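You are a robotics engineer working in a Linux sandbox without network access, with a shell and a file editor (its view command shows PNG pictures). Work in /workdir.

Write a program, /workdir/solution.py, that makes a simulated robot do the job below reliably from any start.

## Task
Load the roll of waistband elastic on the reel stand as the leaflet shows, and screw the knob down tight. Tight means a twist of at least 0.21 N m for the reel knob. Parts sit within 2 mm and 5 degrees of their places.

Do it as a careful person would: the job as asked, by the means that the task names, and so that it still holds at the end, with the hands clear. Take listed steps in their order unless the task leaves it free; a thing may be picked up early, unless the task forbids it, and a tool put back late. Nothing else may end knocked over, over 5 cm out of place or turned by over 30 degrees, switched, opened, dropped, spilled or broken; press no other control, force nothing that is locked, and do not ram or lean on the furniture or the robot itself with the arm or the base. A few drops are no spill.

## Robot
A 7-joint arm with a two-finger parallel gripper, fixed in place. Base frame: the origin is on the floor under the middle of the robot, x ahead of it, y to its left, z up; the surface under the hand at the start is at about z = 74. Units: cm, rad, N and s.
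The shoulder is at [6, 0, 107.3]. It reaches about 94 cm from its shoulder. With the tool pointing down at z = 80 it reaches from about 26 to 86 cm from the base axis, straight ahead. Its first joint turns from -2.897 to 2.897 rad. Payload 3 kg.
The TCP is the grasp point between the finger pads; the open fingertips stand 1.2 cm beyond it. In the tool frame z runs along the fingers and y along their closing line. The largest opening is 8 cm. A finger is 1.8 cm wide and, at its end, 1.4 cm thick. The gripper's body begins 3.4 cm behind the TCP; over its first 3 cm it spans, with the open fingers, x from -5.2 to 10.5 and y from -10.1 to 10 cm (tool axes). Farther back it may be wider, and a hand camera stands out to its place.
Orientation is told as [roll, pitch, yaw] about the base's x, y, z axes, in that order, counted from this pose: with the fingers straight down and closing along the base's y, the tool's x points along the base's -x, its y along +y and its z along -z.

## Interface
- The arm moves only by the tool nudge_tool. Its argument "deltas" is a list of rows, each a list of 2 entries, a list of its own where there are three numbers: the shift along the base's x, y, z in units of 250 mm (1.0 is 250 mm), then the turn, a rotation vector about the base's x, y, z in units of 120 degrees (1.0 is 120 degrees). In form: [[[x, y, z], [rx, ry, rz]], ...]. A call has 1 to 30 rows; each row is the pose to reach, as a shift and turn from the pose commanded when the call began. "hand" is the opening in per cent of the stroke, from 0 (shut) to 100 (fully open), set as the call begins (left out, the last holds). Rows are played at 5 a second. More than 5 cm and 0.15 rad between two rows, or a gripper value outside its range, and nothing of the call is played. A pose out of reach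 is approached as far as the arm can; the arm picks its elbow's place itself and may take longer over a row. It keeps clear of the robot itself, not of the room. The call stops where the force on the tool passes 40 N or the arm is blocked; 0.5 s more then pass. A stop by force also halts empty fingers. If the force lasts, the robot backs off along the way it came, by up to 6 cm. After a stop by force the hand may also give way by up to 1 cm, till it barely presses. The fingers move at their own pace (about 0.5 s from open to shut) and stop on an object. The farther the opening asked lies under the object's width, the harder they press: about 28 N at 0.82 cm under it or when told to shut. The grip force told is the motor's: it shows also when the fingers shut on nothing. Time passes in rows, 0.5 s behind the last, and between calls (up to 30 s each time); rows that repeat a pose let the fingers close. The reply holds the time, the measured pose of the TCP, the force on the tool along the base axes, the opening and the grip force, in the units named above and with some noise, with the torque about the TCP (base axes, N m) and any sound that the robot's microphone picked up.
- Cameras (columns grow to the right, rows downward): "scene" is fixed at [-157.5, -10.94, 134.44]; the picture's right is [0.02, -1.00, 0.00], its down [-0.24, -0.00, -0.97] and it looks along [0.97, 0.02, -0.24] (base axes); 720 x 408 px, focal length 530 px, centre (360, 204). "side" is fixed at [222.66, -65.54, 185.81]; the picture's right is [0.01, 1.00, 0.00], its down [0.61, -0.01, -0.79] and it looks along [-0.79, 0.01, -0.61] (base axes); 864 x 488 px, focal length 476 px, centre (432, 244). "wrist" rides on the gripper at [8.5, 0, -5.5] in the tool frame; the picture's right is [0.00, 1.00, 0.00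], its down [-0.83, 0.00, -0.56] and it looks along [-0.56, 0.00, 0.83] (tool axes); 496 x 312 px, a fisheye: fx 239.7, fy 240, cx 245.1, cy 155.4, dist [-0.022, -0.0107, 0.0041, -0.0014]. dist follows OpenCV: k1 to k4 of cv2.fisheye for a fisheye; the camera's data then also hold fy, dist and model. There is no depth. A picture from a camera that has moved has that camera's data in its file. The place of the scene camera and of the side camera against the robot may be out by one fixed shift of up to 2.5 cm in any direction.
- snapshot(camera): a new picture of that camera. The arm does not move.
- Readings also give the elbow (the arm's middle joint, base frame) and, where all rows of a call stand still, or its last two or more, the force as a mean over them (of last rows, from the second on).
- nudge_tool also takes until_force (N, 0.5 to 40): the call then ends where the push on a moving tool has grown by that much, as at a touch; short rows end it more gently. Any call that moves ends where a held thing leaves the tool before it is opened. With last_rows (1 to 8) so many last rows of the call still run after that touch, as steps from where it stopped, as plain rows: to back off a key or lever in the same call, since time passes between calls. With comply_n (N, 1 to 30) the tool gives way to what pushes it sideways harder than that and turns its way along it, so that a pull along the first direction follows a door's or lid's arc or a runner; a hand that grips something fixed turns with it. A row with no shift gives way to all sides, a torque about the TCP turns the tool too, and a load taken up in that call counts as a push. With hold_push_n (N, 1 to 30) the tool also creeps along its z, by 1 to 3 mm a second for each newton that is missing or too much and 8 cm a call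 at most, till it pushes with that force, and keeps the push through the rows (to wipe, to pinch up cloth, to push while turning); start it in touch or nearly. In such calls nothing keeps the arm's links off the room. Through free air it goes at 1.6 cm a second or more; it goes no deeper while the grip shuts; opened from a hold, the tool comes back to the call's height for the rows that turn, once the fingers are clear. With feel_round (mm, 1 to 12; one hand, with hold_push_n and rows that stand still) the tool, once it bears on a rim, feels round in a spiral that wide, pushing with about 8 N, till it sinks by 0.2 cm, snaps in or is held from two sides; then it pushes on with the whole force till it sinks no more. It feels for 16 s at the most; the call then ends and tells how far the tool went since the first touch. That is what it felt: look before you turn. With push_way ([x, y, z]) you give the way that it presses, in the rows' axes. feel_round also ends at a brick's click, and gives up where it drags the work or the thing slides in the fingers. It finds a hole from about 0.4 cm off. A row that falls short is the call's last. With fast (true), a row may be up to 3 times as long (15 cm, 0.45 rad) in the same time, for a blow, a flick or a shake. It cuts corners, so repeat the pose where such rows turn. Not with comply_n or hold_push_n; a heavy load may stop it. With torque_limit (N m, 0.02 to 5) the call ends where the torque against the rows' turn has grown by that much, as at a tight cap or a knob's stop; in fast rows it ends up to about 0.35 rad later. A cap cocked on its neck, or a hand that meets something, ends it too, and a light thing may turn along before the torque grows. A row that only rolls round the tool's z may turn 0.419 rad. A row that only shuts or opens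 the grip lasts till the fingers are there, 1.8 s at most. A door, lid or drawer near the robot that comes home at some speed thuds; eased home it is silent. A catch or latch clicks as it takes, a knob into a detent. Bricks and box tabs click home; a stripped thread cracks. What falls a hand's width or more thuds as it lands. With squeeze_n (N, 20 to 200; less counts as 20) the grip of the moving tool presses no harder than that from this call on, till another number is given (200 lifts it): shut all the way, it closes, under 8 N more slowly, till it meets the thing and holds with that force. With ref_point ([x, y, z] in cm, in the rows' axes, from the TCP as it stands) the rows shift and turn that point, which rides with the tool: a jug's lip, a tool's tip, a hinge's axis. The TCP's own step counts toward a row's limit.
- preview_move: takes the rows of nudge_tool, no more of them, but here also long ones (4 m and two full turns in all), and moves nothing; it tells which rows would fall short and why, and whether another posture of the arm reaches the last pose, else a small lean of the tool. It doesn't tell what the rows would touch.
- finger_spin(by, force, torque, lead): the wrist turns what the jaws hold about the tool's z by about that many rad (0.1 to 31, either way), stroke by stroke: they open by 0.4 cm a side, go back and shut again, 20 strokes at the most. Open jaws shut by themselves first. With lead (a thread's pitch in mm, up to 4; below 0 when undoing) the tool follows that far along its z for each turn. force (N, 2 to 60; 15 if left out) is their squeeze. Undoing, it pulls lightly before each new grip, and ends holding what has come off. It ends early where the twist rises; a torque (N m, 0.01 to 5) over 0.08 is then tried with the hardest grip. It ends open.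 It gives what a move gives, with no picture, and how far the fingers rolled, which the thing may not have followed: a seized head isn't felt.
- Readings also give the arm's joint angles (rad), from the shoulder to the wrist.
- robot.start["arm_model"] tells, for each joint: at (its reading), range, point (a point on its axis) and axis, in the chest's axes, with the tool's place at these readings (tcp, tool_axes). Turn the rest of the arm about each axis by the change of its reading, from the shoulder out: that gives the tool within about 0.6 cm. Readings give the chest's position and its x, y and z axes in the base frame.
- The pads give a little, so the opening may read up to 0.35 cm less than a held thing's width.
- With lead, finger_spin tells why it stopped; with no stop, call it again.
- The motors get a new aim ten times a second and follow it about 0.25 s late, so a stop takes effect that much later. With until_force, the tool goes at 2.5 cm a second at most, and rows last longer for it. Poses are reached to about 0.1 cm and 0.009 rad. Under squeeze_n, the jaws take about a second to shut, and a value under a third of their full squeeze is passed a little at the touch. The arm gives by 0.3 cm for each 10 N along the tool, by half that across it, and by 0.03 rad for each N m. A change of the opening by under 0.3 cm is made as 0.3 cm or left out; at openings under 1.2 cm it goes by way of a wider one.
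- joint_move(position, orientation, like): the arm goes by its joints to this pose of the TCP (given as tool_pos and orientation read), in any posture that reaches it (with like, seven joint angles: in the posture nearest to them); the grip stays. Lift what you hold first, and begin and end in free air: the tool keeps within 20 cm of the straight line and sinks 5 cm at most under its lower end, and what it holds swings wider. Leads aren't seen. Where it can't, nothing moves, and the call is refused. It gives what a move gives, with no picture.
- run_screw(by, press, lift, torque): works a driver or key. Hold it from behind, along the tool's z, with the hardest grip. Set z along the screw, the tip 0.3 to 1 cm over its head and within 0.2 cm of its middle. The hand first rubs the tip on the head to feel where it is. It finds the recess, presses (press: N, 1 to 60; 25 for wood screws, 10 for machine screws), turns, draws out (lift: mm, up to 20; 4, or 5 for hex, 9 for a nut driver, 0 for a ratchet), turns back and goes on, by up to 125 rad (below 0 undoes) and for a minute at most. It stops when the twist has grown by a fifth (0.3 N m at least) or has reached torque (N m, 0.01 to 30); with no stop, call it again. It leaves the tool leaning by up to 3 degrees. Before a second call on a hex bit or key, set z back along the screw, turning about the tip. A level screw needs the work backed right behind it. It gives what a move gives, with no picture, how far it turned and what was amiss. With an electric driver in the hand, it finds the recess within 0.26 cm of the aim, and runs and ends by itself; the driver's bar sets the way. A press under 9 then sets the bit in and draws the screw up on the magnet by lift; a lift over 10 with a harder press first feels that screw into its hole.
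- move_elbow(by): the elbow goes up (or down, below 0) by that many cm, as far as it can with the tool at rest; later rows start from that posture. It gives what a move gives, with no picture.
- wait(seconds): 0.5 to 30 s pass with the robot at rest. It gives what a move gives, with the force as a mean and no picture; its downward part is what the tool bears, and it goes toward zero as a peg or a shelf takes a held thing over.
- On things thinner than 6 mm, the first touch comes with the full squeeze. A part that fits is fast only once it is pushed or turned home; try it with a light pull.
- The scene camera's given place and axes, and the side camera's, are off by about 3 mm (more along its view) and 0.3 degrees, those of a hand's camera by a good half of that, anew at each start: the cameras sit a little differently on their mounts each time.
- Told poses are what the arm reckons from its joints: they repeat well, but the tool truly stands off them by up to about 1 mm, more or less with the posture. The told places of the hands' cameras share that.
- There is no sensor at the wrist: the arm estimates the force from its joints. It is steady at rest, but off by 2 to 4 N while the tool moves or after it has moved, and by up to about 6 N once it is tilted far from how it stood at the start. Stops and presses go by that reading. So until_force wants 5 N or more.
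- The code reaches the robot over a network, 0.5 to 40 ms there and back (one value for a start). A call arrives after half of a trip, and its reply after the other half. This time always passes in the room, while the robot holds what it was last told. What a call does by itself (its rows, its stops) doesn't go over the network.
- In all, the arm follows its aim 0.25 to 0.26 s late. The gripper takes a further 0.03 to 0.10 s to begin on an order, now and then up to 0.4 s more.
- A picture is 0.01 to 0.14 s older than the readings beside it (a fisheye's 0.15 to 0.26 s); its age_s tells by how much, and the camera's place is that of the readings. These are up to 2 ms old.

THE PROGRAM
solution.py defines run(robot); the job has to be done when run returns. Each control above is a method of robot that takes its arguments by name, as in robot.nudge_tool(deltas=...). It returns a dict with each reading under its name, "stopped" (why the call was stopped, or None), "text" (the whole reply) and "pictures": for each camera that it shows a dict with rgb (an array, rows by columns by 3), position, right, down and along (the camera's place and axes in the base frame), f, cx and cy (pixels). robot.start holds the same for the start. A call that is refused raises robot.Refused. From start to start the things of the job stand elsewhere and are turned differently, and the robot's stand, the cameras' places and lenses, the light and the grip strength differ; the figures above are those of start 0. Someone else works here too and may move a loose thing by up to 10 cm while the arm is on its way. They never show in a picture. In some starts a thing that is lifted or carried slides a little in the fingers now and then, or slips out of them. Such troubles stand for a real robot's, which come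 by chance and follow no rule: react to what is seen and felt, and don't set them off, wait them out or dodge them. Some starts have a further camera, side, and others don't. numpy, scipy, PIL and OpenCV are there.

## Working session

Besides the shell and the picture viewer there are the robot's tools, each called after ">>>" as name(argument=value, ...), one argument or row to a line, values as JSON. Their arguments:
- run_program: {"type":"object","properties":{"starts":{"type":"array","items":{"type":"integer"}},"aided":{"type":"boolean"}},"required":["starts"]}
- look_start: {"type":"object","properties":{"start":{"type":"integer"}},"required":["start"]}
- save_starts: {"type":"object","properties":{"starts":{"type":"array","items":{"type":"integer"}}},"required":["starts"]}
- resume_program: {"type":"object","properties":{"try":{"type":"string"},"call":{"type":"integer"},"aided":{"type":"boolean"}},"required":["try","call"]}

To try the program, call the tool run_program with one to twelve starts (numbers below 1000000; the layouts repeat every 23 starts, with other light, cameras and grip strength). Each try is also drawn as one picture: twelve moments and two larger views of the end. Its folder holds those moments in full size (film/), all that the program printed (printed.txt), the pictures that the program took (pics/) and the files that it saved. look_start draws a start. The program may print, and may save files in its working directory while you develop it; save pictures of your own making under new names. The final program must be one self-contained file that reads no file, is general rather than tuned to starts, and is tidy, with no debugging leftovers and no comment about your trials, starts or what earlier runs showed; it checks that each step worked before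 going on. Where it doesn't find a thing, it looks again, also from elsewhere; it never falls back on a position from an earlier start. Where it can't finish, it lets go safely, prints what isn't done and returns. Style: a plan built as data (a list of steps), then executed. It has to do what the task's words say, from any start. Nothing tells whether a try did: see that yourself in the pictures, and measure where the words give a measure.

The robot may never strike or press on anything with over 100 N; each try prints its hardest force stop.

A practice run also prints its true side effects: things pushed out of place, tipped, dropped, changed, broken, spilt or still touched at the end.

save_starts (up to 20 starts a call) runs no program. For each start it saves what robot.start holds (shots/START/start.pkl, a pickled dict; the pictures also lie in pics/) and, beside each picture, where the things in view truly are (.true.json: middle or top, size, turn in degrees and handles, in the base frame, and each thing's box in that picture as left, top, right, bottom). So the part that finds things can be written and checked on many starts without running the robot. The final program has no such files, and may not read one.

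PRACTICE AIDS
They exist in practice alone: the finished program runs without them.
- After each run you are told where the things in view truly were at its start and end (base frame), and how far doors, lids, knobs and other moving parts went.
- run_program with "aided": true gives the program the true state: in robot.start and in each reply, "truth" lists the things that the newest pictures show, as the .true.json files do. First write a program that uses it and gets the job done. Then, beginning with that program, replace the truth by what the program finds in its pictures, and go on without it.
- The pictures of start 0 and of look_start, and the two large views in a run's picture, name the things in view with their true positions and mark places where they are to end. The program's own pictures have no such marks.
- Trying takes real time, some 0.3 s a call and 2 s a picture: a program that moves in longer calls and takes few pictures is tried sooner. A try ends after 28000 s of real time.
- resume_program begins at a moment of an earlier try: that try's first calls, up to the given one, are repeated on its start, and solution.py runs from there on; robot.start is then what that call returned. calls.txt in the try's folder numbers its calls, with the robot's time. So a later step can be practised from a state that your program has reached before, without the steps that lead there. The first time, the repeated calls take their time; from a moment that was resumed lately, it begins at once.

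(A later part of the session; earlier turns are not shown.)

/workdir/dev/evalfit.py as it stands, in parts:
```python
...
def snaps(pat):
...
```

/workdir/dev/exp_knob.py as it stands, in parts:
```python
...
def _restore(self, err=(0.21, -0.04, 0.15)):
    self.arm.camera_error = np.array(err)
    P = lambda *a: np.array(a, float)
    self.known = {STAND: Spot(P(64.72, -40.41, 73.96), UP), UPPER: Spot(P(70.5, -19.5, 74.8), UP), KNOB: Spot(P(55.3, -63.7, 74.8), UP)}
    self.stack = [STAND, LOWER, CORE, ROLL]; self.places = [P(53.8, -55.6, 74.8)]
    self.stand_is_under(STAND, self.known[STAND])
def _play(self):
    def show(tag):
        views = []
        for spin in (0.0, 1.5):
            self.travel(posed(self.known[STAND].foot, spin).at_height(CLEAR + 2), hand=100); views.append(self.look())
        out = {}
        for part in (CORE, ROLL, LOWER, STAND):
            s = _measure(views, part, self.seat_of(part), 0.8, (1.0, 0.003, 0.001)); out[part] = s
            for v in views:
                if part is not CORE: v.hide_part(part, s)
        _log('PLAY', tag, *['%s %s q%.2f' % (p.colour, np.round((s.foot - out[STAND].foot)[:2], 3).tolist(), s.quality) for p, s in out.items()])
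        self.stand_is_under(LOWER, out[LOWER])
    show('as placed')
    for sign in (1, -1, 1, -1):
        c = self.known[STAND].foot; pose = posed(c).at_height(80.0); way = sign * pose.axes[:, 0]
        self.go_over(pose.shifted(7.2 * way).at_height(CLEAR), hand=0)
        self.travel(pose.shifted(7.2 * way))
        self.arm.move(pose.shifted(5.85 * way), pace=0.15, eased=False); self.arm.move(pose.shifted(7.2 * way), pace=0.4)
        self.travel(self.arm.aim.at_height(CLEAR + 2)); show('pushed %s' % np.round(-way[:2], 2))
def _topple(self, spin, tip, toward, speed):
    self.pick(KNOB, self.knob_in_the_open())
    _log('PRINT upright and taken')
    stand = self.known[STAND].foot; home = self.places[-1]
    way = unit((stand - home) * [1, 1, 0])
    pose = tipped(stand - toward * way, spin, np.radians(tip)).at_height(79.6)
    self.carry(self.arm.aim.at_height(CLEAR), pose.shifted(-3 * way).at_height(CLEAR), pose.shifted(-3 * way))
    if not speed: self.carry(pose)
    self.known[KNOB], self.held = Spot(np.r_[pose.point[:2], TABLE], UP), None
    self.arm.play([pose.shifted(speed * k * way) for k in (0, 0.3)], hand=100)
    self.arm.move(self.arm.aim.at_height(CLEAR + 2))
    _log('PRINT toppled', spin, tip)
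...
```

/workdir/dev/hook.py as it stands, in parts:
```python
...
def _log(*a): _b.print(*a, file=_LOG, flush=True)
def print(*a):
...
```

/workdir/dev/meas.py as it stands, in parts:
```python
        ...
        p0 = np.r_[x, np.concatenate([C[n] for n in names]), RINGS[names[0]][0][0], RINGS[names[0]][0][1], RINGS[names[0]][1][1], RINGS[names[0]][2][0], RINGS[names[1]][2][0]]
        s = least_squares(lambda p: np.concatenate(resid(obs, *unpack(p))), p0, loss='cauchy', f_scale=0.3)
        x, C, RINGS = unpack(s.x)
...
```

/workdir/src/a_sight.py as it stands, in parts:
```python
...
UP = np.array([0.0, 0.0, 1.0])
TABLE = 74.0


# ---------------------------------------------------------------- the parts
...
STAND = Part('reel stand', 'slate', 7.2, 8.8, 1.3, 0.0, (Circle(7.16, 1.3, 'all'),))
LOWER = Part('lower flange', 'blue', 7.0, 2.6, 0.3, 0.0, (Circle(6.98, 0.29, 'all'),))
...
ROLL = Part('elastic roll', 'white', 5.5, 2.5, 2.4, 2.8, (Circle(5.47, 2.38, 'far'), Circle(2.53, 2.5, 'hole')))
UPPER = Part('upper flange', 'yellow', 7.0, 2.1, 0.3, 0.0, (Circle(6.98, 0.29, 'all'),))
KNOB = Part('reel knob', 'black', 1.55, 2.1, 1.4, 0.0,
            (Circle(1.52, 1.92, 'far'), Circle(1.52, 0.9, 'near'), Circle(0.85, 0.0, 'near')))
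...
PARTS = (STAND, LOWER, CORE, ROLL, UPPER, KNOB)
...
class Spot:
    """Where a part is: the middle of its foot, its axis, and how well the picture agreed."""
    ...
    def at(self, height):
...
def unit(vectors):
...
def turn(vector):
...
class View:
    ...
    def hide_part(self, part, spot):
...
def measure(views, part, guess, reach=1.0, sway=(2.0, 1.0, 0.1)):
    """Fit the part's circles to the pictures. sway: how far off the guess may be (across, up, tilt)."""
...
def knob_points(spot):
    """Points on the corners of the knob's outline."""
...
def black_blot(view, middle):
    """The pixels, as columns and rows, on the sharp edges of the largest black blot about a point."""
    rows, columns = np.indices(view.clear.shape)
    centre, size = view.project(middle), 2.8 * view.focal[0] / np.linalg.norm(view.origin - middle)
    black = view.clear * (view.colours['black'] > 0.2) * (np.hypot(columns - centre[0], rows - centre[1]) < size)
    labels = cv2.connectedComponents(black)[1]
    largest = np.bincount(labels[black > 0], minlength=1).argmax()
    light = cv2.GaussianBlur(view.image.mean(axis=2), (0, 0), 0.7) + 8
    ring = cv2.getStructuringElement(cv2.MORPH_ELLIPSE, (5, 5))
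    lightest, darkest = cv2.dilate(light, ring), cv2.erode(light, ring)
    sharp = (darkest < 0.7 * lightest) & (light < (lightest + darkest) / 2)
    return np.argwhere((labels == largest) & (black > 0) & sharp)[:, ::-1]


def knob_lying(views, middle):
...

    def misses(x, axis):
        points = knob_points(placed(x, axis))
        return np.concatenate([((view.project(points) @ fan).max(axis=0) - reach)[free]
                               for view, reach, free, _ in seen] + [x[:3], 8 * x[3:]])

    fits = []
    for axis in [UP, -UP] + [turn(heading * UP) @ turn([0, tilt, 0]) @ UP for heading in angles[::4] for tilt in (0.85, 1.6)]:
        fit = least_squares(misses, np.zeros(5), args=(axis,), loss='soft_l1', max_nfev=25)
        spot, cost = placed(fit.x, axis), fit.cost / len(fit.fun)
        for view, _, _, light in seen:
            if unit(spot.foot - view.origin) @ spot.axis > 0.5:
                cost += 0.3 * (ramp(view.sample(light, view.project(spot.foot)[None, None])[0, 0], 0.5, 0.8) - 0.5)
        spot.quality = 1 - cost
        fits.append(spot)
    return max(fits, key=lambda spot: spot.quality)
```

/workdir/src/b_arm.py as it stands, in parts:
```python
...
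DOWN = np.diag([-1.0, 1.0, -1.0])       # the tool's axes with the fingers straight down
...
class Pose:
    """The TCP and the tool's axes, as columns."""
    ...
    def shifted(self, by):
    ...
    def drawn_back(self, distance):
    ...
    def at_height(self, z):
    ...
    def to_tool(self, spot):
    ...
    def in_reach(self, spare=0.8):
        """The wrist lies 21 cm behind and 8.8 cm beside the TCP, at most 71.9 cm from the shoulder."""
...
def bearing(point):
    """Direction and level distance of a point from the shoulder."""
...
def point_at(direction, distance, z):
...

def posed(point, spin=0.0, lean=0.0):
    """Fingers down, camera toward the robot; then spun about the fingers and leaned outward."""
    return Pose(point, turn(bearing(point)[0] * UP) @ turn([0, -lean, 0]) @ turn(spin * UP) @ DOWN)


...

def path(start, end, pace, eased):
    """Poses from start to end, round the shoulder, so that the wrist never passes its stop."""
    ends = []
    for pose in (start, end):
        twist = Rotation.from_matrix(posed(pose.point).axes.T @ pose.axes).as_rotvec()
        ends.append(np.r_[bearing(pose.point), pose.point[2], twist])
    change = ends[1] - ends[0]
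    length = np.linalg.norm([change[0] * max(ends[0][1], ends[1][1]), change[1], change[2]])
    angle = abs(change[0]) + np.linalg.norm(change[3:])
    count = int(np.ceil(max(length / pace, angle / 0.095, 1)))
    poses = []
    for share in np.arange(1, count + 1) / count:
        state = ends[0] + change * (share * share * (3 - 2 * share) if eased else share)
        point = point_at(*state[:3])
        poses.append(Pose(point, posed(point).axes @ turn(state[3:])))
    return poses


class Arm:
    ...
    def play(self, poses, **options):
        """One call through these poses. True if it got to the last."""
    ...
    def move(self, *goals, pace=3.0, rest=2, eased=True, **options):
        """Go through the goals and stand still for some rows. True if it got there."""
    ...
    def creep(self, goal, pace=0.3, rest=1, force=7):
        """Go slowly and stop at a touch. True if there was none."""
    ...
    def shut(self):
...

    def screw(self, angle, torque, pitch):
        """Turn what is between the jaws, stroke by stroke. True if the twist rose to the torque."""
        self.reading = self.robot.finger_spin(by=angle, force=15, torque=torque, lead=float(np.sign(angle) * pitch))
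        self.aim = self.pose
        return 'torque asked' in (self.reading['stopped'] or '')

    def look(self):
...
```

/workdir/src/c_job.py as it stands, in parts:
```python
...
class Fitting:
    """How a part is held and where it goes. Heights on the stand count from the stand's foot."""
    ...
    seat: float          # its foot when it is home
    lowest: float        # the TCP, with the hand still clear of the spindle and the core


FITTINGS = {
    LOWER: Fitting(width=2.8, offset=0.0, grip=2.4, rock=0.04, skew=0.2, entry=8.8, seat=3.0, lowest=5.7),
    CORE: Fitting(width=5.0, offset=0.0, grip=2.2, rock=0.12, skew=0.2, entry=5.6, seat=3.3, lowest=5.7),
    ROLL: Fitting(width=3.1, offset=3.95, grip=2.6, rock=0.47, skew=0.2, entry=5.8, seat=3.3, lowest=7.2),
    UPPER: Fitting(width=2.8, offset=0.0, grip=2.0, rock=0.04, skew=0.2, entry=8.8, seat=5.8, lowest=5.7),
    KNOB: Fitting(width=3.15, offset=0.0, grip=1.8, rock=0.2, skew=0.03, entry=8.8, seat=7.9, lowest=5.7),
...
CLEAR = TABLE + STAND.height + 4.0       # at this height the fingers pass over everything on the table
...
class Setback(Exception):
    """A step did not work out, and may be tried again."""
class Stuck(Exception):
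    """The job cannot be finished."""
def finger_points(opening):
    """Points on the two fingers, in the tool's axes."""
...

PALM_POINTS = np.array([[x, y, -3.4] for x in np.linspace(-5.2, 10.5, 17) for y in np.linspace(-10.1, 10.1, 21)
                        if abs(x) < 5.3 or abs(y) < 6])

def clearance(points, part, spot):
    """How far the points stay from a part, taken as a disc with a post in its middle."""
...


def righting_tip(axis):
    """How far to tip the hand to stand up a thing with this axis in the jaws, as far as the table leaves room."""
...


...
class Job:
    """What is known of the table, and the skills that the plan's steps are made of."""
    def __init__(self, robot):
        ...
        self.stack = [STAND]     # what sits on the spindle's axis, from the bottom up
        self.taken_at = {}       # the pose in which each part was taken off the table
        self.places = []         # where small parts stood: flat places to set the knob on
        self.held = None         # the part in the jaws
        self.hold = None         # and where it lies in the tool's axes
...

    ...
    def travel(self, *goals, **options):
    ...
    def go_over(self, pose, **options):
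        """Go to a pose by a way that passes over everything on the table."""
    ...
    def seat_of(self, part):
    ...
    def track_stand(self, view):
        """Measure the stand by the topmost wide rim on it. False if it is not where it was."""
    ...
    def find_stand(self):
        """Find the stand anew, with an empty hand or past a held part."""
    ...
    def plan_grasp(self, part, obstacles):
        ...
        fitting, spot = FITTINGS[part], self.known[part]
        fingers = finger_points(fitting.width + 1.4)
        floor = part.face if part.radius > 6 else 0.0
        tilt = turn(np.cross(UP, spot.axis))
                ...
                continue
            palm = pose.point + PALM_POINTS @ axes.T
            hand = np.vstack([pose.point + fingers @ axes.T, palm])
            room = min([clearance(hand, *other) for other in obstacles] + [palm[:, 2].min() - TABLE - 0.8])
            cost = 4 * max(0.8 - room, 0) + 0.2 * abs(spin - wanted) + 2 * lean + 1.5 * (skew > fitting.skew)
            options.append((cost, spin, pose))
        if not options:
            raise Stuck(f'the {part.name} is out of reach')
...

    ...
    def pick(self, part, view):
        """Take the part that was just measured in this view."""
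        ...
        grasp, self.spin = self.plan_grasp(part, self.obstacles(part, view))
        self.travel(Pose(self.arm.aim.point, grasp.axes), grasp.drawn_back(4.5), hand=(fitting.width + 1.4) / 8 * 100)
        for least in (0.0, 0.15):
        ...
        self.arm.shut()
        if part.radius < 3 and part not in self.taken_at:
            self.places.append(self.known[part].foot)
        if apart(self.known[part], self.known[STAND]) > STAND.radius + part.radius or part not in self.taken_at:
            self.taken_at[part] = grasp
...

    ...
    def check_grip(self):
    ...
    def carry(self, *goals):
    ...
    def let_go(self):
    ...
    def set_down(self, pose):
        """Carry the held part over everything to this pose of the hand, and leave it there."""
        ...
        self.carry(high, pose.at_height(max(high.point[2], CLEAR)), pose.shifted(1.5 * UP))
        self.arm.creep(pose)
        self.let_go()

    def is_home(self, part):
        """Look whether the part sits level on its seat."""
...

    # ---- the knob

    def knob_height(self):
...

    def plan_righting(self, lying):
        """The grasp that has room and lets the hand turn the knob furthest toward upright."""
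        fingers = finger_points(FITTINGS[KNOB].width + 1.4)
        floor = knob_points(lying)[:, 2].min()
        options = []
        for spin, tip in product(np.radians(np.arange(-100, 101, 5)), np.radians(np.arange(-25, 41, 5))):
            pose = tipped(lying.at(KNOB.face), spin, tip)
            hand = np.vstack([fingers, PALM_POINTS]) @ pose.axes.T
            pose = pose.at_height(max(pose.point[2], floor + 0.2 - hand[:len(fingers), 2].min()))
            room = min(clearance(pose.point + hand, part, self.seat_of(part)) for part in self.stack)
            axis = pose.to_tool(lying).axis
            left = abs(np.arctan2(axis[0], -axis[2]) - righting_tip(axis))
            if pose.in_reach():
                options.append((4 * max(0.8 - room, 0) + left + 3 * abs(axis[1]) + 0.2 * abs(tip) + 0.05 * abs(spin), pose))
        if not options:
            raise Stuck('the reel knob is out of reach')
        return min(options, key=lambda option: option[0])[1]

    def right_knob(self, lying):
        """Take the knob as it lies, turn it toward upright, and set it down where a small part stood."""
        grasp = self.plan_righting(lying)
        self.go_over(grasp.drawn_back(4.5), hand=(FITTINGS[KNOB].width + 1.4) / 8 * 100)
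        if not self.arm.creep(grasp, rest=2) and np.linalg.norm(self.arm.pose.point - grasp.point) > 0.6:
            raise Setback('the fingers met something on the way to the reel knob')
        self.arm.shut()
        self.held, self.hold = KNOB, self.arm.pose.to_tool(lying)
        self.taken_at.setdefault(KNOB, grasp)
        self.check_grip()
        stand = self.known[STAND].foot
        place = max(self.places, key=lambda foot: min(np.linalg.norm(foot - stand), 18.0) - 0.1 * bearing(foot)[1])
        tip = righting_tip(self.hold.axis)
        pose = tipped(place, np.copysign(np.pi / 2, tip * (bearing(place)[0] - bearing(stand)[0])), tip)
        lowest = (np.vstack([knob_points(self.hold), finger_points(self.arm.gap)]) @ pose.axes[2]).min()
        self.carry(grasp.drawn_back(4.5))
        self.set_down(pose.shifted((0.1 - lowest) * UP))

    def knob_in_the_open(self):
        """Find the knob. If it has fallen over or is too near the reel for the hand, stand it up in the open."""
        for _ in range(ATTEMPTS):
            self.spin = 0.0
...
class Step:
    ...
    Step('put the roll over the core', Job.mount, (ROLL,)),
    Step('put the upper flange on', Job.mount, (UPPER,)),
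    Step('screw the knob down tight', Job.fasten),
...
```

View /tmp/a.png

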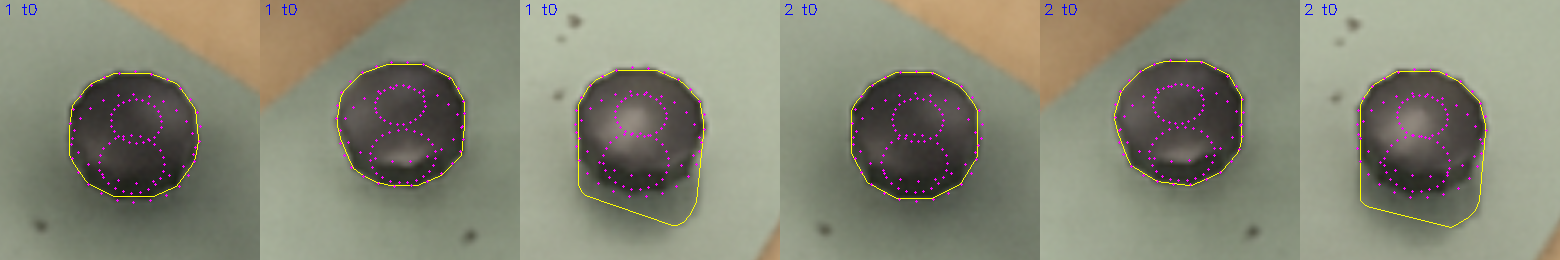

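```bash
cd /workdir && python3 - <<'E'
import sys; sys.path.insert(0,'dev')
from evalfit import *
np.set_printoptions(precision=3,suppress=True)
S=list(snaps('018*'))[:10]
for f,d,v,T in S:
    o=[]
    for p,z in ((ROLL,77.3),(LOWER,77.0)):
        g=Spot(np.r_[T[p.name]['centre'][:2],z-0.04],UP)
        s=measure([v],p,g,0.6,(1,0.003,0.001)); s2=measure([v],p,g,0.6,(1,0.5,0.05)); v.hide_part(p,s)
        o+=[s.at(p.face)[:2],round(s.quality,2),s2.at(p.face)]
    print(f[-7:-4],*o,T['reel stand']['centre'][:2],T[ROLL.name]['centre'][:2])
E
awk '/PRINT Done: restore/{n++} /PRINT Done: play/{n++} n==1' runs/018*/log.txt | grep "_play" | grep -v "snap\|go_over" | cut -c1-150
```

```text
000 [ 64.583 -40.467] 0.95 [ 64.564 -40.442  79.717] [ 64.676 -40.466] 0.94 [ 64.68  -40.465  77.226] [64.8, -40.4] [64.6, -40.4]
001 [ 64.6   -40.427] 0.96 [ 64.567 -40.476  79.716] [ 64.687 -40.425] 0.84 [ 64.684 -40.422  77.261] [64.8, -40.4] [64.6, -40.4]
002 [ 64.928 -40.589] 0.98 [ 64.887 -40.556  79.735] [ 64.756 -40.468] 0.97 [ 64.76  -40.464  77.263] [64.8, -40.4] [65.0, -40.5]
003 [ 64.947 -40.544] 0.98 [ 64.905 -40.582  79.726] [ 64.775 -40.434] 0.83 [ 64.776 -40.435  77.262] [64.8, -40.4] [65.0, -40.5]
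004 [ 64.5   -40.344] 0.93 [ 64.482 -40.317  79.724] [ 64.665 -40.413] 0.95 [ 64.668 -40.41   77.255] [64.8, -40.4] [64.6, -40.3]
005 [ 64.549 -40.298] 0.92 [ 64.516 -40.329  79.718] [ 64.713 -40.368] 0.86 [ 64.71  -40.367  77.258] [64.8, -40.4] [64.6, -40.3]
006 [ 64.942 -40.584] 0.98 [ 64.911 -40.554  79.733] [ 64.786 -40.464] 0.95 [ 64.79  -40.46   77.255] [64.8, -40.4] [65.0, -40.5]
007 [ 64.951 -40.551] 0.96 [ 64.905 -40.59   79.739] [ 64.777 -40.435] 0.92 [ 64.77  -40.431  77.255] [64.8, -40.4] [65.0, -40.5]
008 [ 64.521 -40.298] 0.95 [ 64.507 -40.283  79.699] [ 64.697 -40.383] 0.95 [ 64.7   -40.382  77.225] [64.8, -40.4] [64.6, -40.3]
009 [ 64.544 -40.291] 0.9 [ 64.576 -40.229  79.694] [ 64.702 -40.364] 0.93 [ 64.705 -40.367  77.253] [64.8, -40.4] [64.6, -40.3]
108.8 travel<show<_play 16 {'hand': 100} [64.69, -40.41, 88.78] [-0.002, 0.002, -0.602] F [0.3, 2.9, -0.8] Mz 0.06 gap 7.96  
112.9 travel<show<_play 18 {'hand': 100} [64.73, -40.41, 88.78] [0.0, 0.002, 0.895] F [-0.7, 1.0, 0.5] Mz 0.13 gap 7.96  
118.9 travel<_play<carry_out 5 {} [58.75, -36.37, 79.96] [0.003, -0.002, -0.599] F [-0.6, 2.0, -0.1] Mz 0.18 gap 0.0  
121.8 _play<carry_out<<module> 12 {} [59.64, -37.02, 80.02] [0.002, 0.002, -0.599] F [-5.6, 5.0, 3.5] Mz -0.04 gap 0.0  
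123.3 _play<carry_out<<module> 5 {} [59.0, -36.47, 80.0] [-0.006, -0.003, -0.609] F [0.7, 1.7, 1.5] Mz 0.17 gap 0.0  
124.9 travel<_play<carry_out 5 {} [58.98, -36.5, 88.77] [-0.006, -0.003, -0.609] F [0.2, 0.6, 1.8] Mz 0.06 gap 0.0  
126.4 travel<show<_play 5 {'hand': 100} [64.63, -40.38, 88.74] [0.002, 0.0, -0.601] F [1.0, 0.4, 0.3] Mz -0.06 gap 7.96  
130.5 travel<show<_play 18 {'hand': 100} [64.64, -40.42, 88.76] [0.004, 0.003, 0.892] F [-0.6, 1.0, -0.6] Mz 0.14 gap 7.96  
136.4 travel<_play<carry_out 5 {} [70.65, -44.56, 79.95] [0.002, 0.002, -0.601] F [-0.4, 2.1, 2.0] Mz 0.21 gap 0.0  
139.1 _play<carry_out<<module> 11 {} [69.72, -43.89, 80.04] [0.001, -0.003, -0.602] F [6.4, -1.2, 1.8] Mz 0.01 gap 0.0  
140.8 _play<carry_out<<module> 6 {} [70.64, -44.55, 79.95] [0.001, 0.002, -0.6] F [0.1, 0.8, 0.4] Mz 0.02 gap 0.0  
142.3 travel<_play<carry_out 5 {} [70.59, -44.52, 88.75] [0.001, 0.002, -0.6] F [-0.6, -0.1, 1.4] Mz -0.07 gap 0.0  
143.8 travel<show<_play 5 {'hand': 100} [64.7, -40.46, 88.75] [0.002, -0.002, -0.602] F [0.2, 1.2, 1.3] Mz 0.18 gap 7.96  
147.9 travel<show<_play 18 {'hand': 100} [64.74, -40.46, 88.8] [0.004, -0.002, 0.897] F [-1.0, 1.5, 0.6] Mz 0.04 gap 7.96  
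153.8 travel<_play<carry_out 5 {} [58.75, -36.33, 79.91] [0.002, 0.002, -0.601] F [-0.3, 0.2, -0.1] Mz 0.11 gap 0.0  
156.5 _play<carry_out<<module> 11 {} [59.67, -37.01, 79.94] [0.002, 0.006, -0.602] F [-6.1, 3.5, 1.9] Mz 0.2 gap 0.0  
158.0 _play<carry_out<<module> 5 {} [58.91, -36.42, 80.01] [0.005, -0.009, -0.601] F [0.1, 1.2, 0.6] Mz 0.08 gap 0.0  
159.5 travel<_play<carry_out 5 {} [58.89, -36.41, 88.84] [0.005, -0.009, -0.601] F [-0.3, 2.1, 0.8] Mz 0.0 gap 0.0  
161.1 travel<show<_play 5 {'hand': 100} [64.81, -40.54, 88.79] [0.005, -0.007, -0.601] F [0.4, 1.3, 0.4] Mz 0.0 gap 7.99  
165.2 travel<show<_play 18 {'hand': 100} [64.81, -40.54, 88.83] [0.002, -0.004, 0.897] F [-0.6, 1.4, 0.7] Mz 0.05 gap 7.99  
171.0 travel<_play<carry_out 5 {} [70.9, -44.6, 80.03] [0.002, -0.007, -0.601] F [0.9, 1.3, 0.7] Mz 0.0 gap 0.0  
174.2 _play<carry_out<<module> 13 {} [69.73, -43.86, 80.09] [-0.002, -0.003, -0.602] F [5.5, -1.3, -0.4] Mz 0.13 gap 0.0  
175.9 _play<carry_out<<module> 6 {} [70.65, -44.6, 80.0] [-0.002, 0.002, -0.601] F [-0.5, 2.0, 0.2] Mz 0.11 gap 0.0  
177.4 travel<_play<carry_out 5 {} [70.66, -44.51, 88.79] [-0.002, 0.002, -0.601] F [-0.9, 2.4, 0.4] Mz 0.06 gap 0.0  
178.9 travel<show<_play 5 {'hand': 100} [64.71, -40.47, 88.77] [0.0, 0.0, -0.604] F [0.1, 1.4, 1.1] Mz -0.07 gap 7.99  
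183.0 travel<show<_play 18 {'hand': 100} [64.74, -40.51, 88.81] [0.002, 0.002, 0.897] F [-0.2, 0.4, -0.1] Mz 0.16 gap 7.99  
```

```bash
cd /workdir && python3 - <<'E'
p='/workdir/src/a_sight.py'; s=open(p).read()
s=s.replace("darkest < 0.7 * lightest","darkest < 0.62 * lightest").replace("loss='soft_l1'","loss='cauchy'")
s=s.replace("TABLE = 74.0\n","TABLE = 74.0\nBOARD = TABLE + 0.8      # the top of the boards on which the parts are laid out\n")
open(p,'w').write(s)

p='/workdir/src/b_arm.py'; s=open(p).read()
a=s.index('def posed'); b=s.index('def path')
s=s[:a]+'''def posed(point, spin=0.0, lean=0.0, tip=0.0):
    """Fingers down, camera toward the robot; then tipped camera up, spun about the plumb line, and leaned outward."""
    return Pose(point, turn(bearing(point)[0] * UP) @ turn([0, -lean, 0]) @ turn(spin * UP) @ DOWN @ turn([0, tip, 0]))


'''+s[b:]
s=s.replace('''    def screw(self''','''    def drag(self, by, push):
        """Press on what is under the fingertips, and slide it a short, level way."""
        self.play([self.aim] * 8, hold_push_n=push)
        goal = self.pose.point + by
        for _ in range(4):
            left = (goal - self.pose.point) * [1, 1, 0]
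            if left @ unit(by) > 0.03:
                self.play([self.aim.shifted(left)] * 3, hold_push_n=push)

    def screw(self''')
open(p,'w').write(s)

p='/workdir/src/c_job.py'; s=open(p).read()
a=s.index('PALM_POINTS = '); b=s.index('def clearance')
s=s[:a]+'''PALM_POINTS = np.array([[x, y, np.interp(x, (-5.2, -4.4, 7.6, 10.5), (-4.6, -3.4, -3.4, -5.3))]
                        for x in np.linspace(-5.2, 10.5, 17) for y in np.linspace(-10.1, 10.1, 21)
                        if abs(x) < 5.3 or abs(y) < 6])


'''+s[b:]
s=s.replace('''def righting_tip''','''def crowding(pose, opening, obstacles):
    """By how much the hand comes nearer than 0.8 cm to the obstacles, or its body to the boards."""
    palm = pose.point + PALM_POINTS @ pose.axes.T
    hand = np.vstack([pose.point + finger_points(opening) @ pose.axes.T, palm])
    return max(0.8 - min([clearance(hand, *other) for other in obstacles] + [palm[:, 2].min() - BOARD]), 0.0)


def drawn_in(pose):
    """The pose, raised over everything and brought so near that the hand can turn freely."""
    direction, distance = bearing(pose.point)
    return Pose(point_at(direction, min(distance, 64.0), CLEAR), pose.axes)


def righting_tip''')
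s=s.replace('''            palm = pose.point + PALM_POINTS @ axes.T
            hand = np.vstack([pose.point + fingers @ axes.T, palm])
            room = min([clearance(hand, *other) for other in obstacles] + [palm[:, 2].min() - TABLE - 0.8])
            cost = 4 * max(0.8 - room, 0) + 0.2 * abs(spin - wanted) + 2 * lean + 1.5 * (skew > fitting.skew)
            options.append((cost, spin, pose))
''','''            cost = 0.2 * abs(spin - wanted) + 2 * lean + 1.5 * (skew > fitting.skew)
            options.append((cost + 4 * crowding(pose, fitting.opening, obstacles), spin, pose))
''')
s=s.replace("        fingers = finger_points(fitting.width + 1.4)\n","        fingers = finger_points(fitting.opening)\n")
s=s.replace("hand=(fitting.width + 1.4) / 8 * 100)","hand=fitting.opening / 8 * 100)")
s=s.replace('''and the core


FITTINGS''','''and the core

    @property
    def opening(self):
        return self.width + 1.4


FITTINGS''')
s=s.replace('''        self.places = []         # where small parts stood: flat places to set the knob on
''','')
s=s.replace('''        self.taken_at = {}       # the pose in which each part was taken off the table
''','''        self.laid_out = {}       # where each part lay when it was first taken
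        self.taken_at = {}       # the pose in which it was last taken off the table
''')
s=s.replace('''        if part.radius < 3 and part not in self.taken_at:
            self.places.append(self.known[part].foot)
''','''        self.laid_out.setdefault(part, self.known[part].foot)
''')
a=s.index('    def plan_righting'); b=s.index('    def knob_in_the_open')
s=s[:a]+'''    def plan_righting(self, lying):
        """The grasp in reach that has room and lets the hand turn the knob furthest toward upright."""
        opening, floor = FITTINGS[KNOB].opening, knob_points(lying)[:, 2].min()
        reel = [(part, self.seat_of(part)) for part in self.stack]
        options = []
        for spin, tip in product(np.radians(np.arange(-100, 101, 5)), np.radians(np.arange(-25, 41, 5))):
            for lean in np.radians(np.arange(0, 25, 3)):
                pose = posed(lying.at(KNOB.face), spin, lean, tip)
                pose = pose.at_height(max(pose.point[2], floor + 0.2 - (finger_points(opening) @ pose.axes[2]).min()))
                if pose.in_reach():
                    axis = pose.to_tool(lying).axis
                    tilt_left = abs(np.arctan2(axis[0], -axis[2]) - righting_tip(axis))
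                    cost = tilt_left + 3 * abs(axis[1]) + lean + 0.2 * abs(tip) + 0.05 * abs(spin)
                    options.append((cost + 4 * crowding(pose, opening, reel), pose))
                    break
        if not options:
            raise Stuck('the reel knob is out of reach')
        return min(options, key=lambda option: option[0])[1]

    def right_knob(self, lying):
        """Take the knob as it lies, turn it toward upright, and set it down between where the flanges lay."""
        grasp = self.plan_righting(lying)
        before = grasp.drawn_back(4.5)
        self.travel(drawn_in(self.arm.aim), drawn_in(before), hand=FITTINGS[KNOB].opening / 8 * 100)
        self.go_over(before)
        if not self.arm.creep(grasp, rest=2) and np.linalg.norm(self.arm.pose.point - grasp.point) > 0.6:
            raise Setback('the fingers met something on the way to the reel knob')
        self.arm.shut()
        self.held, self.hold = KNOB, self.arm.pose.to_tool(lying)
        self.taken_at.setdefault(KNOB, grasp)
        self.check_grip()
        place, tip = (self.laid_out[LOWER] + self.laid_out[UPPER]) / 2, righting_tip(self.hold.axis)
        aside = bearing(place)[0] - bearing(self.known[STAND].foot)[0]
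        pose = posed(place, np.copysign(np.pi / 2, tip * aside), tip=tip)      # the hand's low side is away from the reel
        lowest = (np.vstack([knob_points(self.hold), finger_points(self.arm.gap)]) @ pose.axes[2]).min()
        self.carry(before, before.at_height(CLEAR), drawn_in(before), drawn_in(pose))
        self.set_down(pose.at_height(BOARD + 0.15 - lowest))

'''+s[b:]
s=s.replace('''        self.arm.creep(pose)
        self.let_go()

    def is_home''','''        self.arm.creep(pose, pace=0.2)
        self.let_go()

    def is_home''')
s=s.replace('''    # ---- the knob
''','''    def centre_roll(self):
        """The play of the core and of the roll adds up: slide the roll to the middle under the open fingertips."""
        for leeway in (0.1, 0.1, 0.1, 0.12, 0.15, 0.2, 0.25):
            self.go_over(posed(self.known[STAND].foot).at_height(CLEAR + 2.0), hand=100)
            view = self.look()
            roll = measure([view], ROLL, self.seat_of(ROLL), 0.6, (1.0, 0.01, 0.002))
            if not self.track_stand(view) or roll.quality < 0.5:
                self.find_stand()
                continue
            miss = (self.seat_of(ROLL).foot - roll.foot) * [1, 1, 0]
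            if np.linalg.norm(miss) < leeway:
                return
            self.travel(posed(roll.at(ROLL.height + 3.0)), rest=0)
            self.arm.creep(posed(roll.at(ROLL.height + 1.4)), pace=0.4)
            self.arm.drag(miss, push=6)
        raise Setback('the roll does not come to the middle')

    # ---- the knob
''')
s=s.replace('''    Step('put the upper flange on', ''','''    Step('centre the roll', Job.centre_roll),
    Step('put the upper flange on', ''')
open(p,'w').write(s)

p='/workdir/dev/exp_knob.py'; s=open(p).read()
s=s.replace("self.places = [P(53.8, -55.6, 74.8)]","self.laid_out = {LOWER: P(54.5, -19.5, 74.8)}")
a=s.index('def _play'); b=s.index('def _topple')
s=s[:a]+'''def _shove(self, spin, sign):
    c = self.known[STAND].foot; pose = posed(c, spin).at_height(80.0); way = sign * pose.axes[:, 0]
    self.go_over(pose.shifted(7.2 * way).at_height(CLEAR), hand=0)
    self.travel(pose.shifted(7.2 * way))
    self.arm.move(pose.shifted(6.0 * way), pace=0.2, eased=False); self.arm.move(pose.shifted(7.2 * way), pace=0.4)
def _topple(self, spin, tip, toward, heading, speed):
    self.pick(KNOB, self.knob_in_the_open())
    _log('PRINT upright and taken')
    stand = self.known[STAND].foot
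    way = np.array([np.cos(heading), np.sin(heading), 0])
    pose = posed(stand - toward * way, spin, tip=np.radians(tip)).at_height(79.6)
    self.carry(self.arm.aim.at_height(CLEAR), drawn_in(self.arm.aim), drawn_in(pose), pose.shifted(-2 * speed * way).at_height(CLEAR), pose.shifted(-2 * speed * way))
    self.known[KNOB], self.held = Spot(np.r_[pose.point[:2], TABLE], UP), None
    self.arm.play([pose.shifted(speed * k * way) for k in (0, 0.3)], hand=100)
    self.arm.move(self.arm.aim.at_height(CLEAR + 2))
    _log('PRINT toppled', spin, tip)
def _last(self): self.pick(KNOB, self.knob_in_the_open()); self.set_down(self.taken_at[KNOB])
ATTEMPTS = 4
PLAN = (Step('restore', _restore), Step('centre', Job.centre_roll), Step('shove', _shove, (1.2, 1)), Step('centre', Job.centre_roll), Step('upper', Job.mount, (UPPER,))) + tuple(
    Step('topple', _topple, a) for a in ((1.57, 55, 22, -1.4, 0), (0.8, 72, 22, -1.3, 1), (-1.8, 75, 19, 1.0, 1), (1.57, 72, 12, -1.6, 1))) + (Step('last', _last),)
'''
open(p,'w').write(s)
E
./mk.sh dev/hook.py dev/exp_knob.py; python3 dev/knobrun.py '018*' 0 2; python3 dev/knobfit.py; python3 - <<'E'
import sys,time; sys.path.insert(0,'/workdir')
src=''.join(open('/workdir/src/'+f).read() for f in ('a_sight.py','b_arm.py','c_job.py')); exec(src)
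class R: start=dict(tool_pos=[50,0,100],orientation=[0,0,0],finger_gap=8)
j=Job(R()); j.known[STAND]=Spot(np.array([64.7,-40.4,74.]),UP); j.stack=list(PARTS[:5])
for c,tilt,az in (((55,-63.7,75.5),180,0),((55,-63.7,76.3),90,40),((55,-63.7,76.3),90,130),((55,-63.7,76.3),90,-50),((60,-20,76.2),47,10),((60,-48.5,75.5),90,-30),((60,-48.5,75.4),0,0),((60,-48.5,74.7),180,0),((61,-37,81.5),90,0)):
    ax=turn(np.radians(az)*UP)@turn([0,np.radians(tilt),0])@UP; l=Spot(np.array(c)-1.4*ax,ax); t=time.time(); g=j.plan_righting(l); a=g.to_tool(l).axis
    print(c,tilt,az,'z_tool',g.axes[:,2].round(2),'z %.2f'%g.point[2],'axis in tool',a.round(2),'left %.0f'%np.degrees(np.arctan2(a[0],-a[2])-righting_tip(a)),'crowd %.2f'%crowding(g,4.55,[(p,j.seat_of(p)) for p in j.stack]),'%.1fs'%(time.time()-t))
E
```

```text
1 snap_022.pkl 0 [55.5, -63.6, 75.8] ([55.44, -63.64, 75.84], 'tilt 0 az 178 q 0.79')
2 snap_029.pkl 0 [55.6, -63.6, 75.8] ([55.52, -63.69, 75.84], 'tilt 1 az 41 q 0.73')
015_start83 (34, 35, 36) 0 [53.5, -64.0, 75.8] (array([ 53.44, -63.94,  75.92]), np.float64(4.0), np.float64(0.84)) 0.8
015_start83 (35, 36) 0 [53.5, -64.0, 75.8] (array([ 53.43, -63.92,  76.  ]), np.float64(3.0), np.float64(0.9)) 0.7
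015_start83 (38, 39, 40) 180 [59.8, -62.5, 75.8] (array([ 59.71, -62.48,  75.84]), np.float64(176.0), np.float64(1.3)) 0.7
015_start83 (40, 41) 180 [59.8, -62.5, 75.8] (array([ 59.7 , -62.46,  75.95]), np.float64(180.0), np.float64(1.22)) 0.7
015_start83 (42, 43, 44) 180 [59.8, -62.5, 75.8] (array([ 59.68, -62.47,  75.92]), np.float64(178.0), np.float64(1.2)) 0.6
016_start5 (1, 2, 3) 0 [75.1, -9.1, 75.8] (array([75.03, -8.91, 75.77]), np.float64(1.0), np.float64(0.93)) 0.7
016_start5 (10, 11, 12) 47 [76.6, -6.0, 76.1] None 0.0
(55, -63.7, 75.5) 180 0 z_tool [ 0.26 -0.33 -0.91] z 76.49 axis in tool [0.42 0.   0.91] left 105 crowd 0.00 0.2s
(55, -63.7, 76.3) 90 40 z_tool [-0.28 -0.33 -0.9 ] z 76.80 axis in tool [ 0.9  -0.04 -0.43] left 15 crowd 0.00 0.2s
(55, -63.7, 76.3) 90 130 z_tool [ 0.26 -0.33 -0.91] z 76.42 axis in tool [ 0.91 -0.04 -0.42] left 15 crowd 0.00 0.2s
(55, -63.7, 76.3) 90 -50 z_tool [ 0.05 -0.07 -1.  ] z 76.30 axis in tool [-1.    0.04  0.09] left -70 crowd 0.00 0.2s
(60, -20, 76.2) 47 10 z_tool [-0.42 -0.07 -0.91] z 76.29 axis in tool [-0.37  0.   -0.93] left 0 crowd 0.00 0.1s
(60, -48.5, 75.5) 90 -30 z_tool [ 0.26  0.51 -0.82] z 75.65 axis in tool [-0.04  1.   -0.03] left -30 crowd 0.00 0.1s
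(60, -48.5, 75.4) 0 0 z_tool [ 0.23  0.45 -0.87] z 75.69 axis in tool [ 0.5   0.   -0.87] left 0 crowd 0.00 0.1s
(60, -48.5, 74.7) 180 0 z_tool [ 0.29  0.57 -0.77] z 75.72 axis in tool [-0.64  0.    0.77] left -115 crowd 0.00 0.1s
(61, -37, 81.5) 90 0 z_tool [ 0.  0. -1.] z 81.50 axis in tool [-1.   -0.02 -0.  ] left -65 crowd 0.60 0.1s
```

>>> resume_program(
  try="017_start1002",
  call=72,
  aided=true,
)

```text
start 1002: the program ran to its end; ended at 485 s after 169 calls; force stops 0; side effects: none; picture: runs/019_start1002/film.png
truly, at the start (base frame, cm): reel stand middle [64.8, -40.4, 78.4], turned -168.0 degrees; lower flange middle [54.5, -19.5, 76.1], turned -90.0 degrees; reel core middle [53.8, -55.6, 76.0], turned -90.0 degrees; elastic roll middle [70.4, -61.1, 76.0], turned -58.0 degrees; upper flange middle [70.5, -19.5, 75.8], turned -90.0 degrees; reel knob middle [55.3, -63.7, 75.8], turned -53.0 degrees
truly, at the end (base frame, cm): reel stand middle [64.8, -40.4, 78.4], turned -168.0 degrees; lower flange middle [64.8, -40.4, 78.3], turned -103.0 degrees; reel core middle [64.8, -40.4, 78.5], turned -74.0 degrees; elastic roll middle [64.8, -40.4, 78.5], turned -51.0 degrees; upper flange middle [64.8, -40.5, 80.8], turned -108.0 degrees; reel knob middle [62.5, -19.5, 75.8], turned 74.0 degrees; flange board middle [62.5, -19.5, 74.4], turned -90.0 degrees; leaflet middle [89.5, -39.5, 87.3], turned -90.0 degrees; elastic board middle [61.3, -59.2, 74.4], turned -90.0 degrees
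```

```bash
cd /workdir; grep -h "PRINT\|LYING" runs/019*/log.txt | cut -c1-170; echo; awk '/PRINT Done: restore/{n++} /PRINT Done: upper/{n++} n==1' runs/019*/log.txt | grep "centre_roll\|track_stand\|drag" | grep -v "^snap" | head -44 | cut -c1-190; python3 dev/knobrun.py '019*' 0 10
```

```text
PRINT Done: restore.
PRINT Done: centre.
PRINT Done: shove.
PRINT Done: centre.
PRINT Done: upper.
PRINT upright and taken
PRINT toppled 1.57 55
PRINT Done: topple.
   LYING (array([ 60.12, -21.91,  76.09]), 'tilt 45', 'az -101', 'q 0.48') true ([60.2, -21.9, 76.1], 47, 154.0)
   LYING (array([ 62.48, -19.4 ,  75.84]), 'tilt 2', 'az 52', 'q 0.65') true ([62.6, -19.4, 75.8], 0, 142.0)
PRINT upright and taken
PRINT toppled 0.8 72
PRINT Done: topple.
   LYING (array([ 58.55, -18.94,  76.41]), 'tilt 91', 'az 22', 'q 0.46') true ([58.7, -18.9, 76.4], 90, -68.0)
   LYING (array([ 62.28, -19.09,  75.87]), 'tilt 1', 'az 9', 'q 0.60') true ([62.4, -19.0, 75.8], 0, 89.0)
PRINT upright and taken
PRINT toppled -1.8 75
PRINT Done: topple.
   LYING (array([ 57.28, -56.73,  75.85]), 'tilt 2', 'az 128', 'q 0.78') true ([57.4, -56.7, 75.8], 0, -48.0)
PRINT upright and taken
PRINT toppled 1.57 72
PRINT Done: topple.
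   LYING (array([ 65.13, -30.13,  75.15]), 'tilt 2', 'az 143', 'q -0.00') true ([65.3, -30.1, 75.0], 0, 101.0)
   LYING (array([ 62.42, -19.51,  75.86]), 'tilt 0', 'az 104', 'q 0.67') true ([62.5, -19.4, 75.8], 0, 74.0)
PRINT Done: last.

108.8 travel<go_over<centre_roll 16 {'hand': 100} [64.69, -40.41, 88.78] [-0.002, 0.002, -0.602] F [0.3, 2.9, -0.8] Mz 0.06 gap 7.96  
   fit elastic roll centre_roll 1 [ 64.58 -40.47  77.26] tilt [-0.01  0.02] q 0.95 moved [-0.14 -0.06  0.  ] err [-0.02 -0.07 -0.04]
   fit lower flange track_stand 1 [ 64.68 -40.47  76.96] tilt [-0.01  0.01] q 0.96 moved [-0.04 -0.06 -0.  ] err [-0.02 -0.07 -0.04]
122.8 travel<go_over<centre_roll 20 {'hand': 100} [64.63, -40.46, 88.82] [0.0, -0.005, -0.602] F [-2.1, 1.3, 0.3] Mz 0.33 gap 7.96  
   fit elastic roll centre_roll 1 [ 64.89 -40.29  77.26] tilt [-0.01  0.01] q 0.97 moved [0.21 0.18 0.  ] err [-0.11 -0.09 -0.04]
   fit lower flange track_stand 1 [ 64.77 -40.42  76.96] tilt [-0.  0.] q 0.94 moved [0.09 0.04 0.  ] err [-0.03 -0.02 -0.04]
124.0 travel<centre_roll<carry_out 3 {} [64.9, -40.28, 82.81] [0.0, -0.005, -0.602] F [-0.4, 1.8, 2.0] Mz 0.06 gap 7.96  
125.7 creep<centre_roll<carry_out 6 {'until_force': 7} [64.84, -40.29, 81.09] [0.0, -0.005, -0.601] F [0.0, 2.2, -0.6] Mz 0.04 gap 7.96  
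127.8 drag<centre_roll<carry_out 8 {'hold_push_n': 6} [64.86, -40.32, 81.0] [0.0, -0.003, -0.602] F [-2.6, 4.7, 6.7] Mz 0.01 gap 7.96  
128.9 drag<centre_roll<carry_out 3 {'hold_push_n': 6} [64.86, -40.34, 81.0] [0.0, -0.005, -0.6] F [-0.4, 5.3, 6.6] Mz 0.01 gap 7.96  
130.0 drag<centre_roll<carry_out 3 {'hold_push_n': 6} [64.82, -40.41, 80.98] [0.002, -0.007, -0.6] F [1.8, 6.3, 6.1] Mz 0.07 gap 7.96  
131.2 drag<centre_roll<carry_out 3 {'hold_push_n': 6} [64.78, -40.45, 80.98] [0.002, -0.007, -0.6] F [1.7, 5.4, 6.0] Mz 0.17 gap 7.96  
132.3 drag<centre_roll<carry_out 3 {'hold_push_n': 6} [64.78, -40.45, 80.98] [0.002, -0.007, -0.6] F [1.6, 5.3, 6.0] Mz 0.16 gap 7.96  
133.8 travel<go_over<centre_roll 5 {'hand': 100} [64.66, -40.48, 88.4] [0.003, 0.003, -0.6] F [0.2, 3.1, 2.0] Mz 0.03 gap 7.96  
   fit elastic roll centre_roll 1 [ 64.76 -40.45  77.26] tilt [-0.    0.01] q 0.96 moved [-0.01 -0.02  0.  ] err [-0.04 -0.05 -0.04]
   fit lower flange track_stand 1 [ 64.72 -40.52  76.96] tilt [-0.    0.01] q 0.97 moved [-0.05 -0.1  -0.  ] err [-0.08 -0.12 -0.04]
   fit lower flange track_stand 1 [ 64.71 -40.47  76.96] tilt [ 0. -0.] q 0.89 moved [-0.01  0.05  0.  ] err [-0.09 -0.07 -0.04]
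   fit lower flange track_stand 1 [ 64.72 -40.51  76.96] tilt [ 0. -0.] q 0.84 moved [ 0.01 -0.04  0.  ] err [-0.08 -0.11 -0.04]
1 snap_015.pkl 47 [60.2, -21.9, 76.1] ([60.12, -21.91, 76.09], 'tilt 45 az -101 q 0.49')
2 snap_018.pkl 0 [62.6, -19.4, 75.8] ([62.48, -19.4, 75.84], 'tilt 1 az 44 q 0.65')
3 snap_024.pkl 90 [58.7, -18.9, 76.4] ([58.55, -18.94, 76.41], 'tilt 91 az 21 q 0.47')
4 snap_027.pkl 0 [62.4, -19.0, 75.8] ([62.28, -19.1, 75.86], 'tilt 1 az 26 q 0.80')
5 snap_033.pkl 0 [57.4, -56.7, 75.8] ([57.28, -56.73, 75.85], 'tilt 2 az 128 q 0.78')
6 snap_039.pkl 0 [65.3, -30.1, 75.0] ([65.12, -30.12, 75.16], 'tilt 1 az 145 q 0.06')
7 snap_042.pkl 0 [62.5, -19.4, 75.8] ([62.41, -19.51, 75.86], 'tilt 0 az 89 q 0.81')
```

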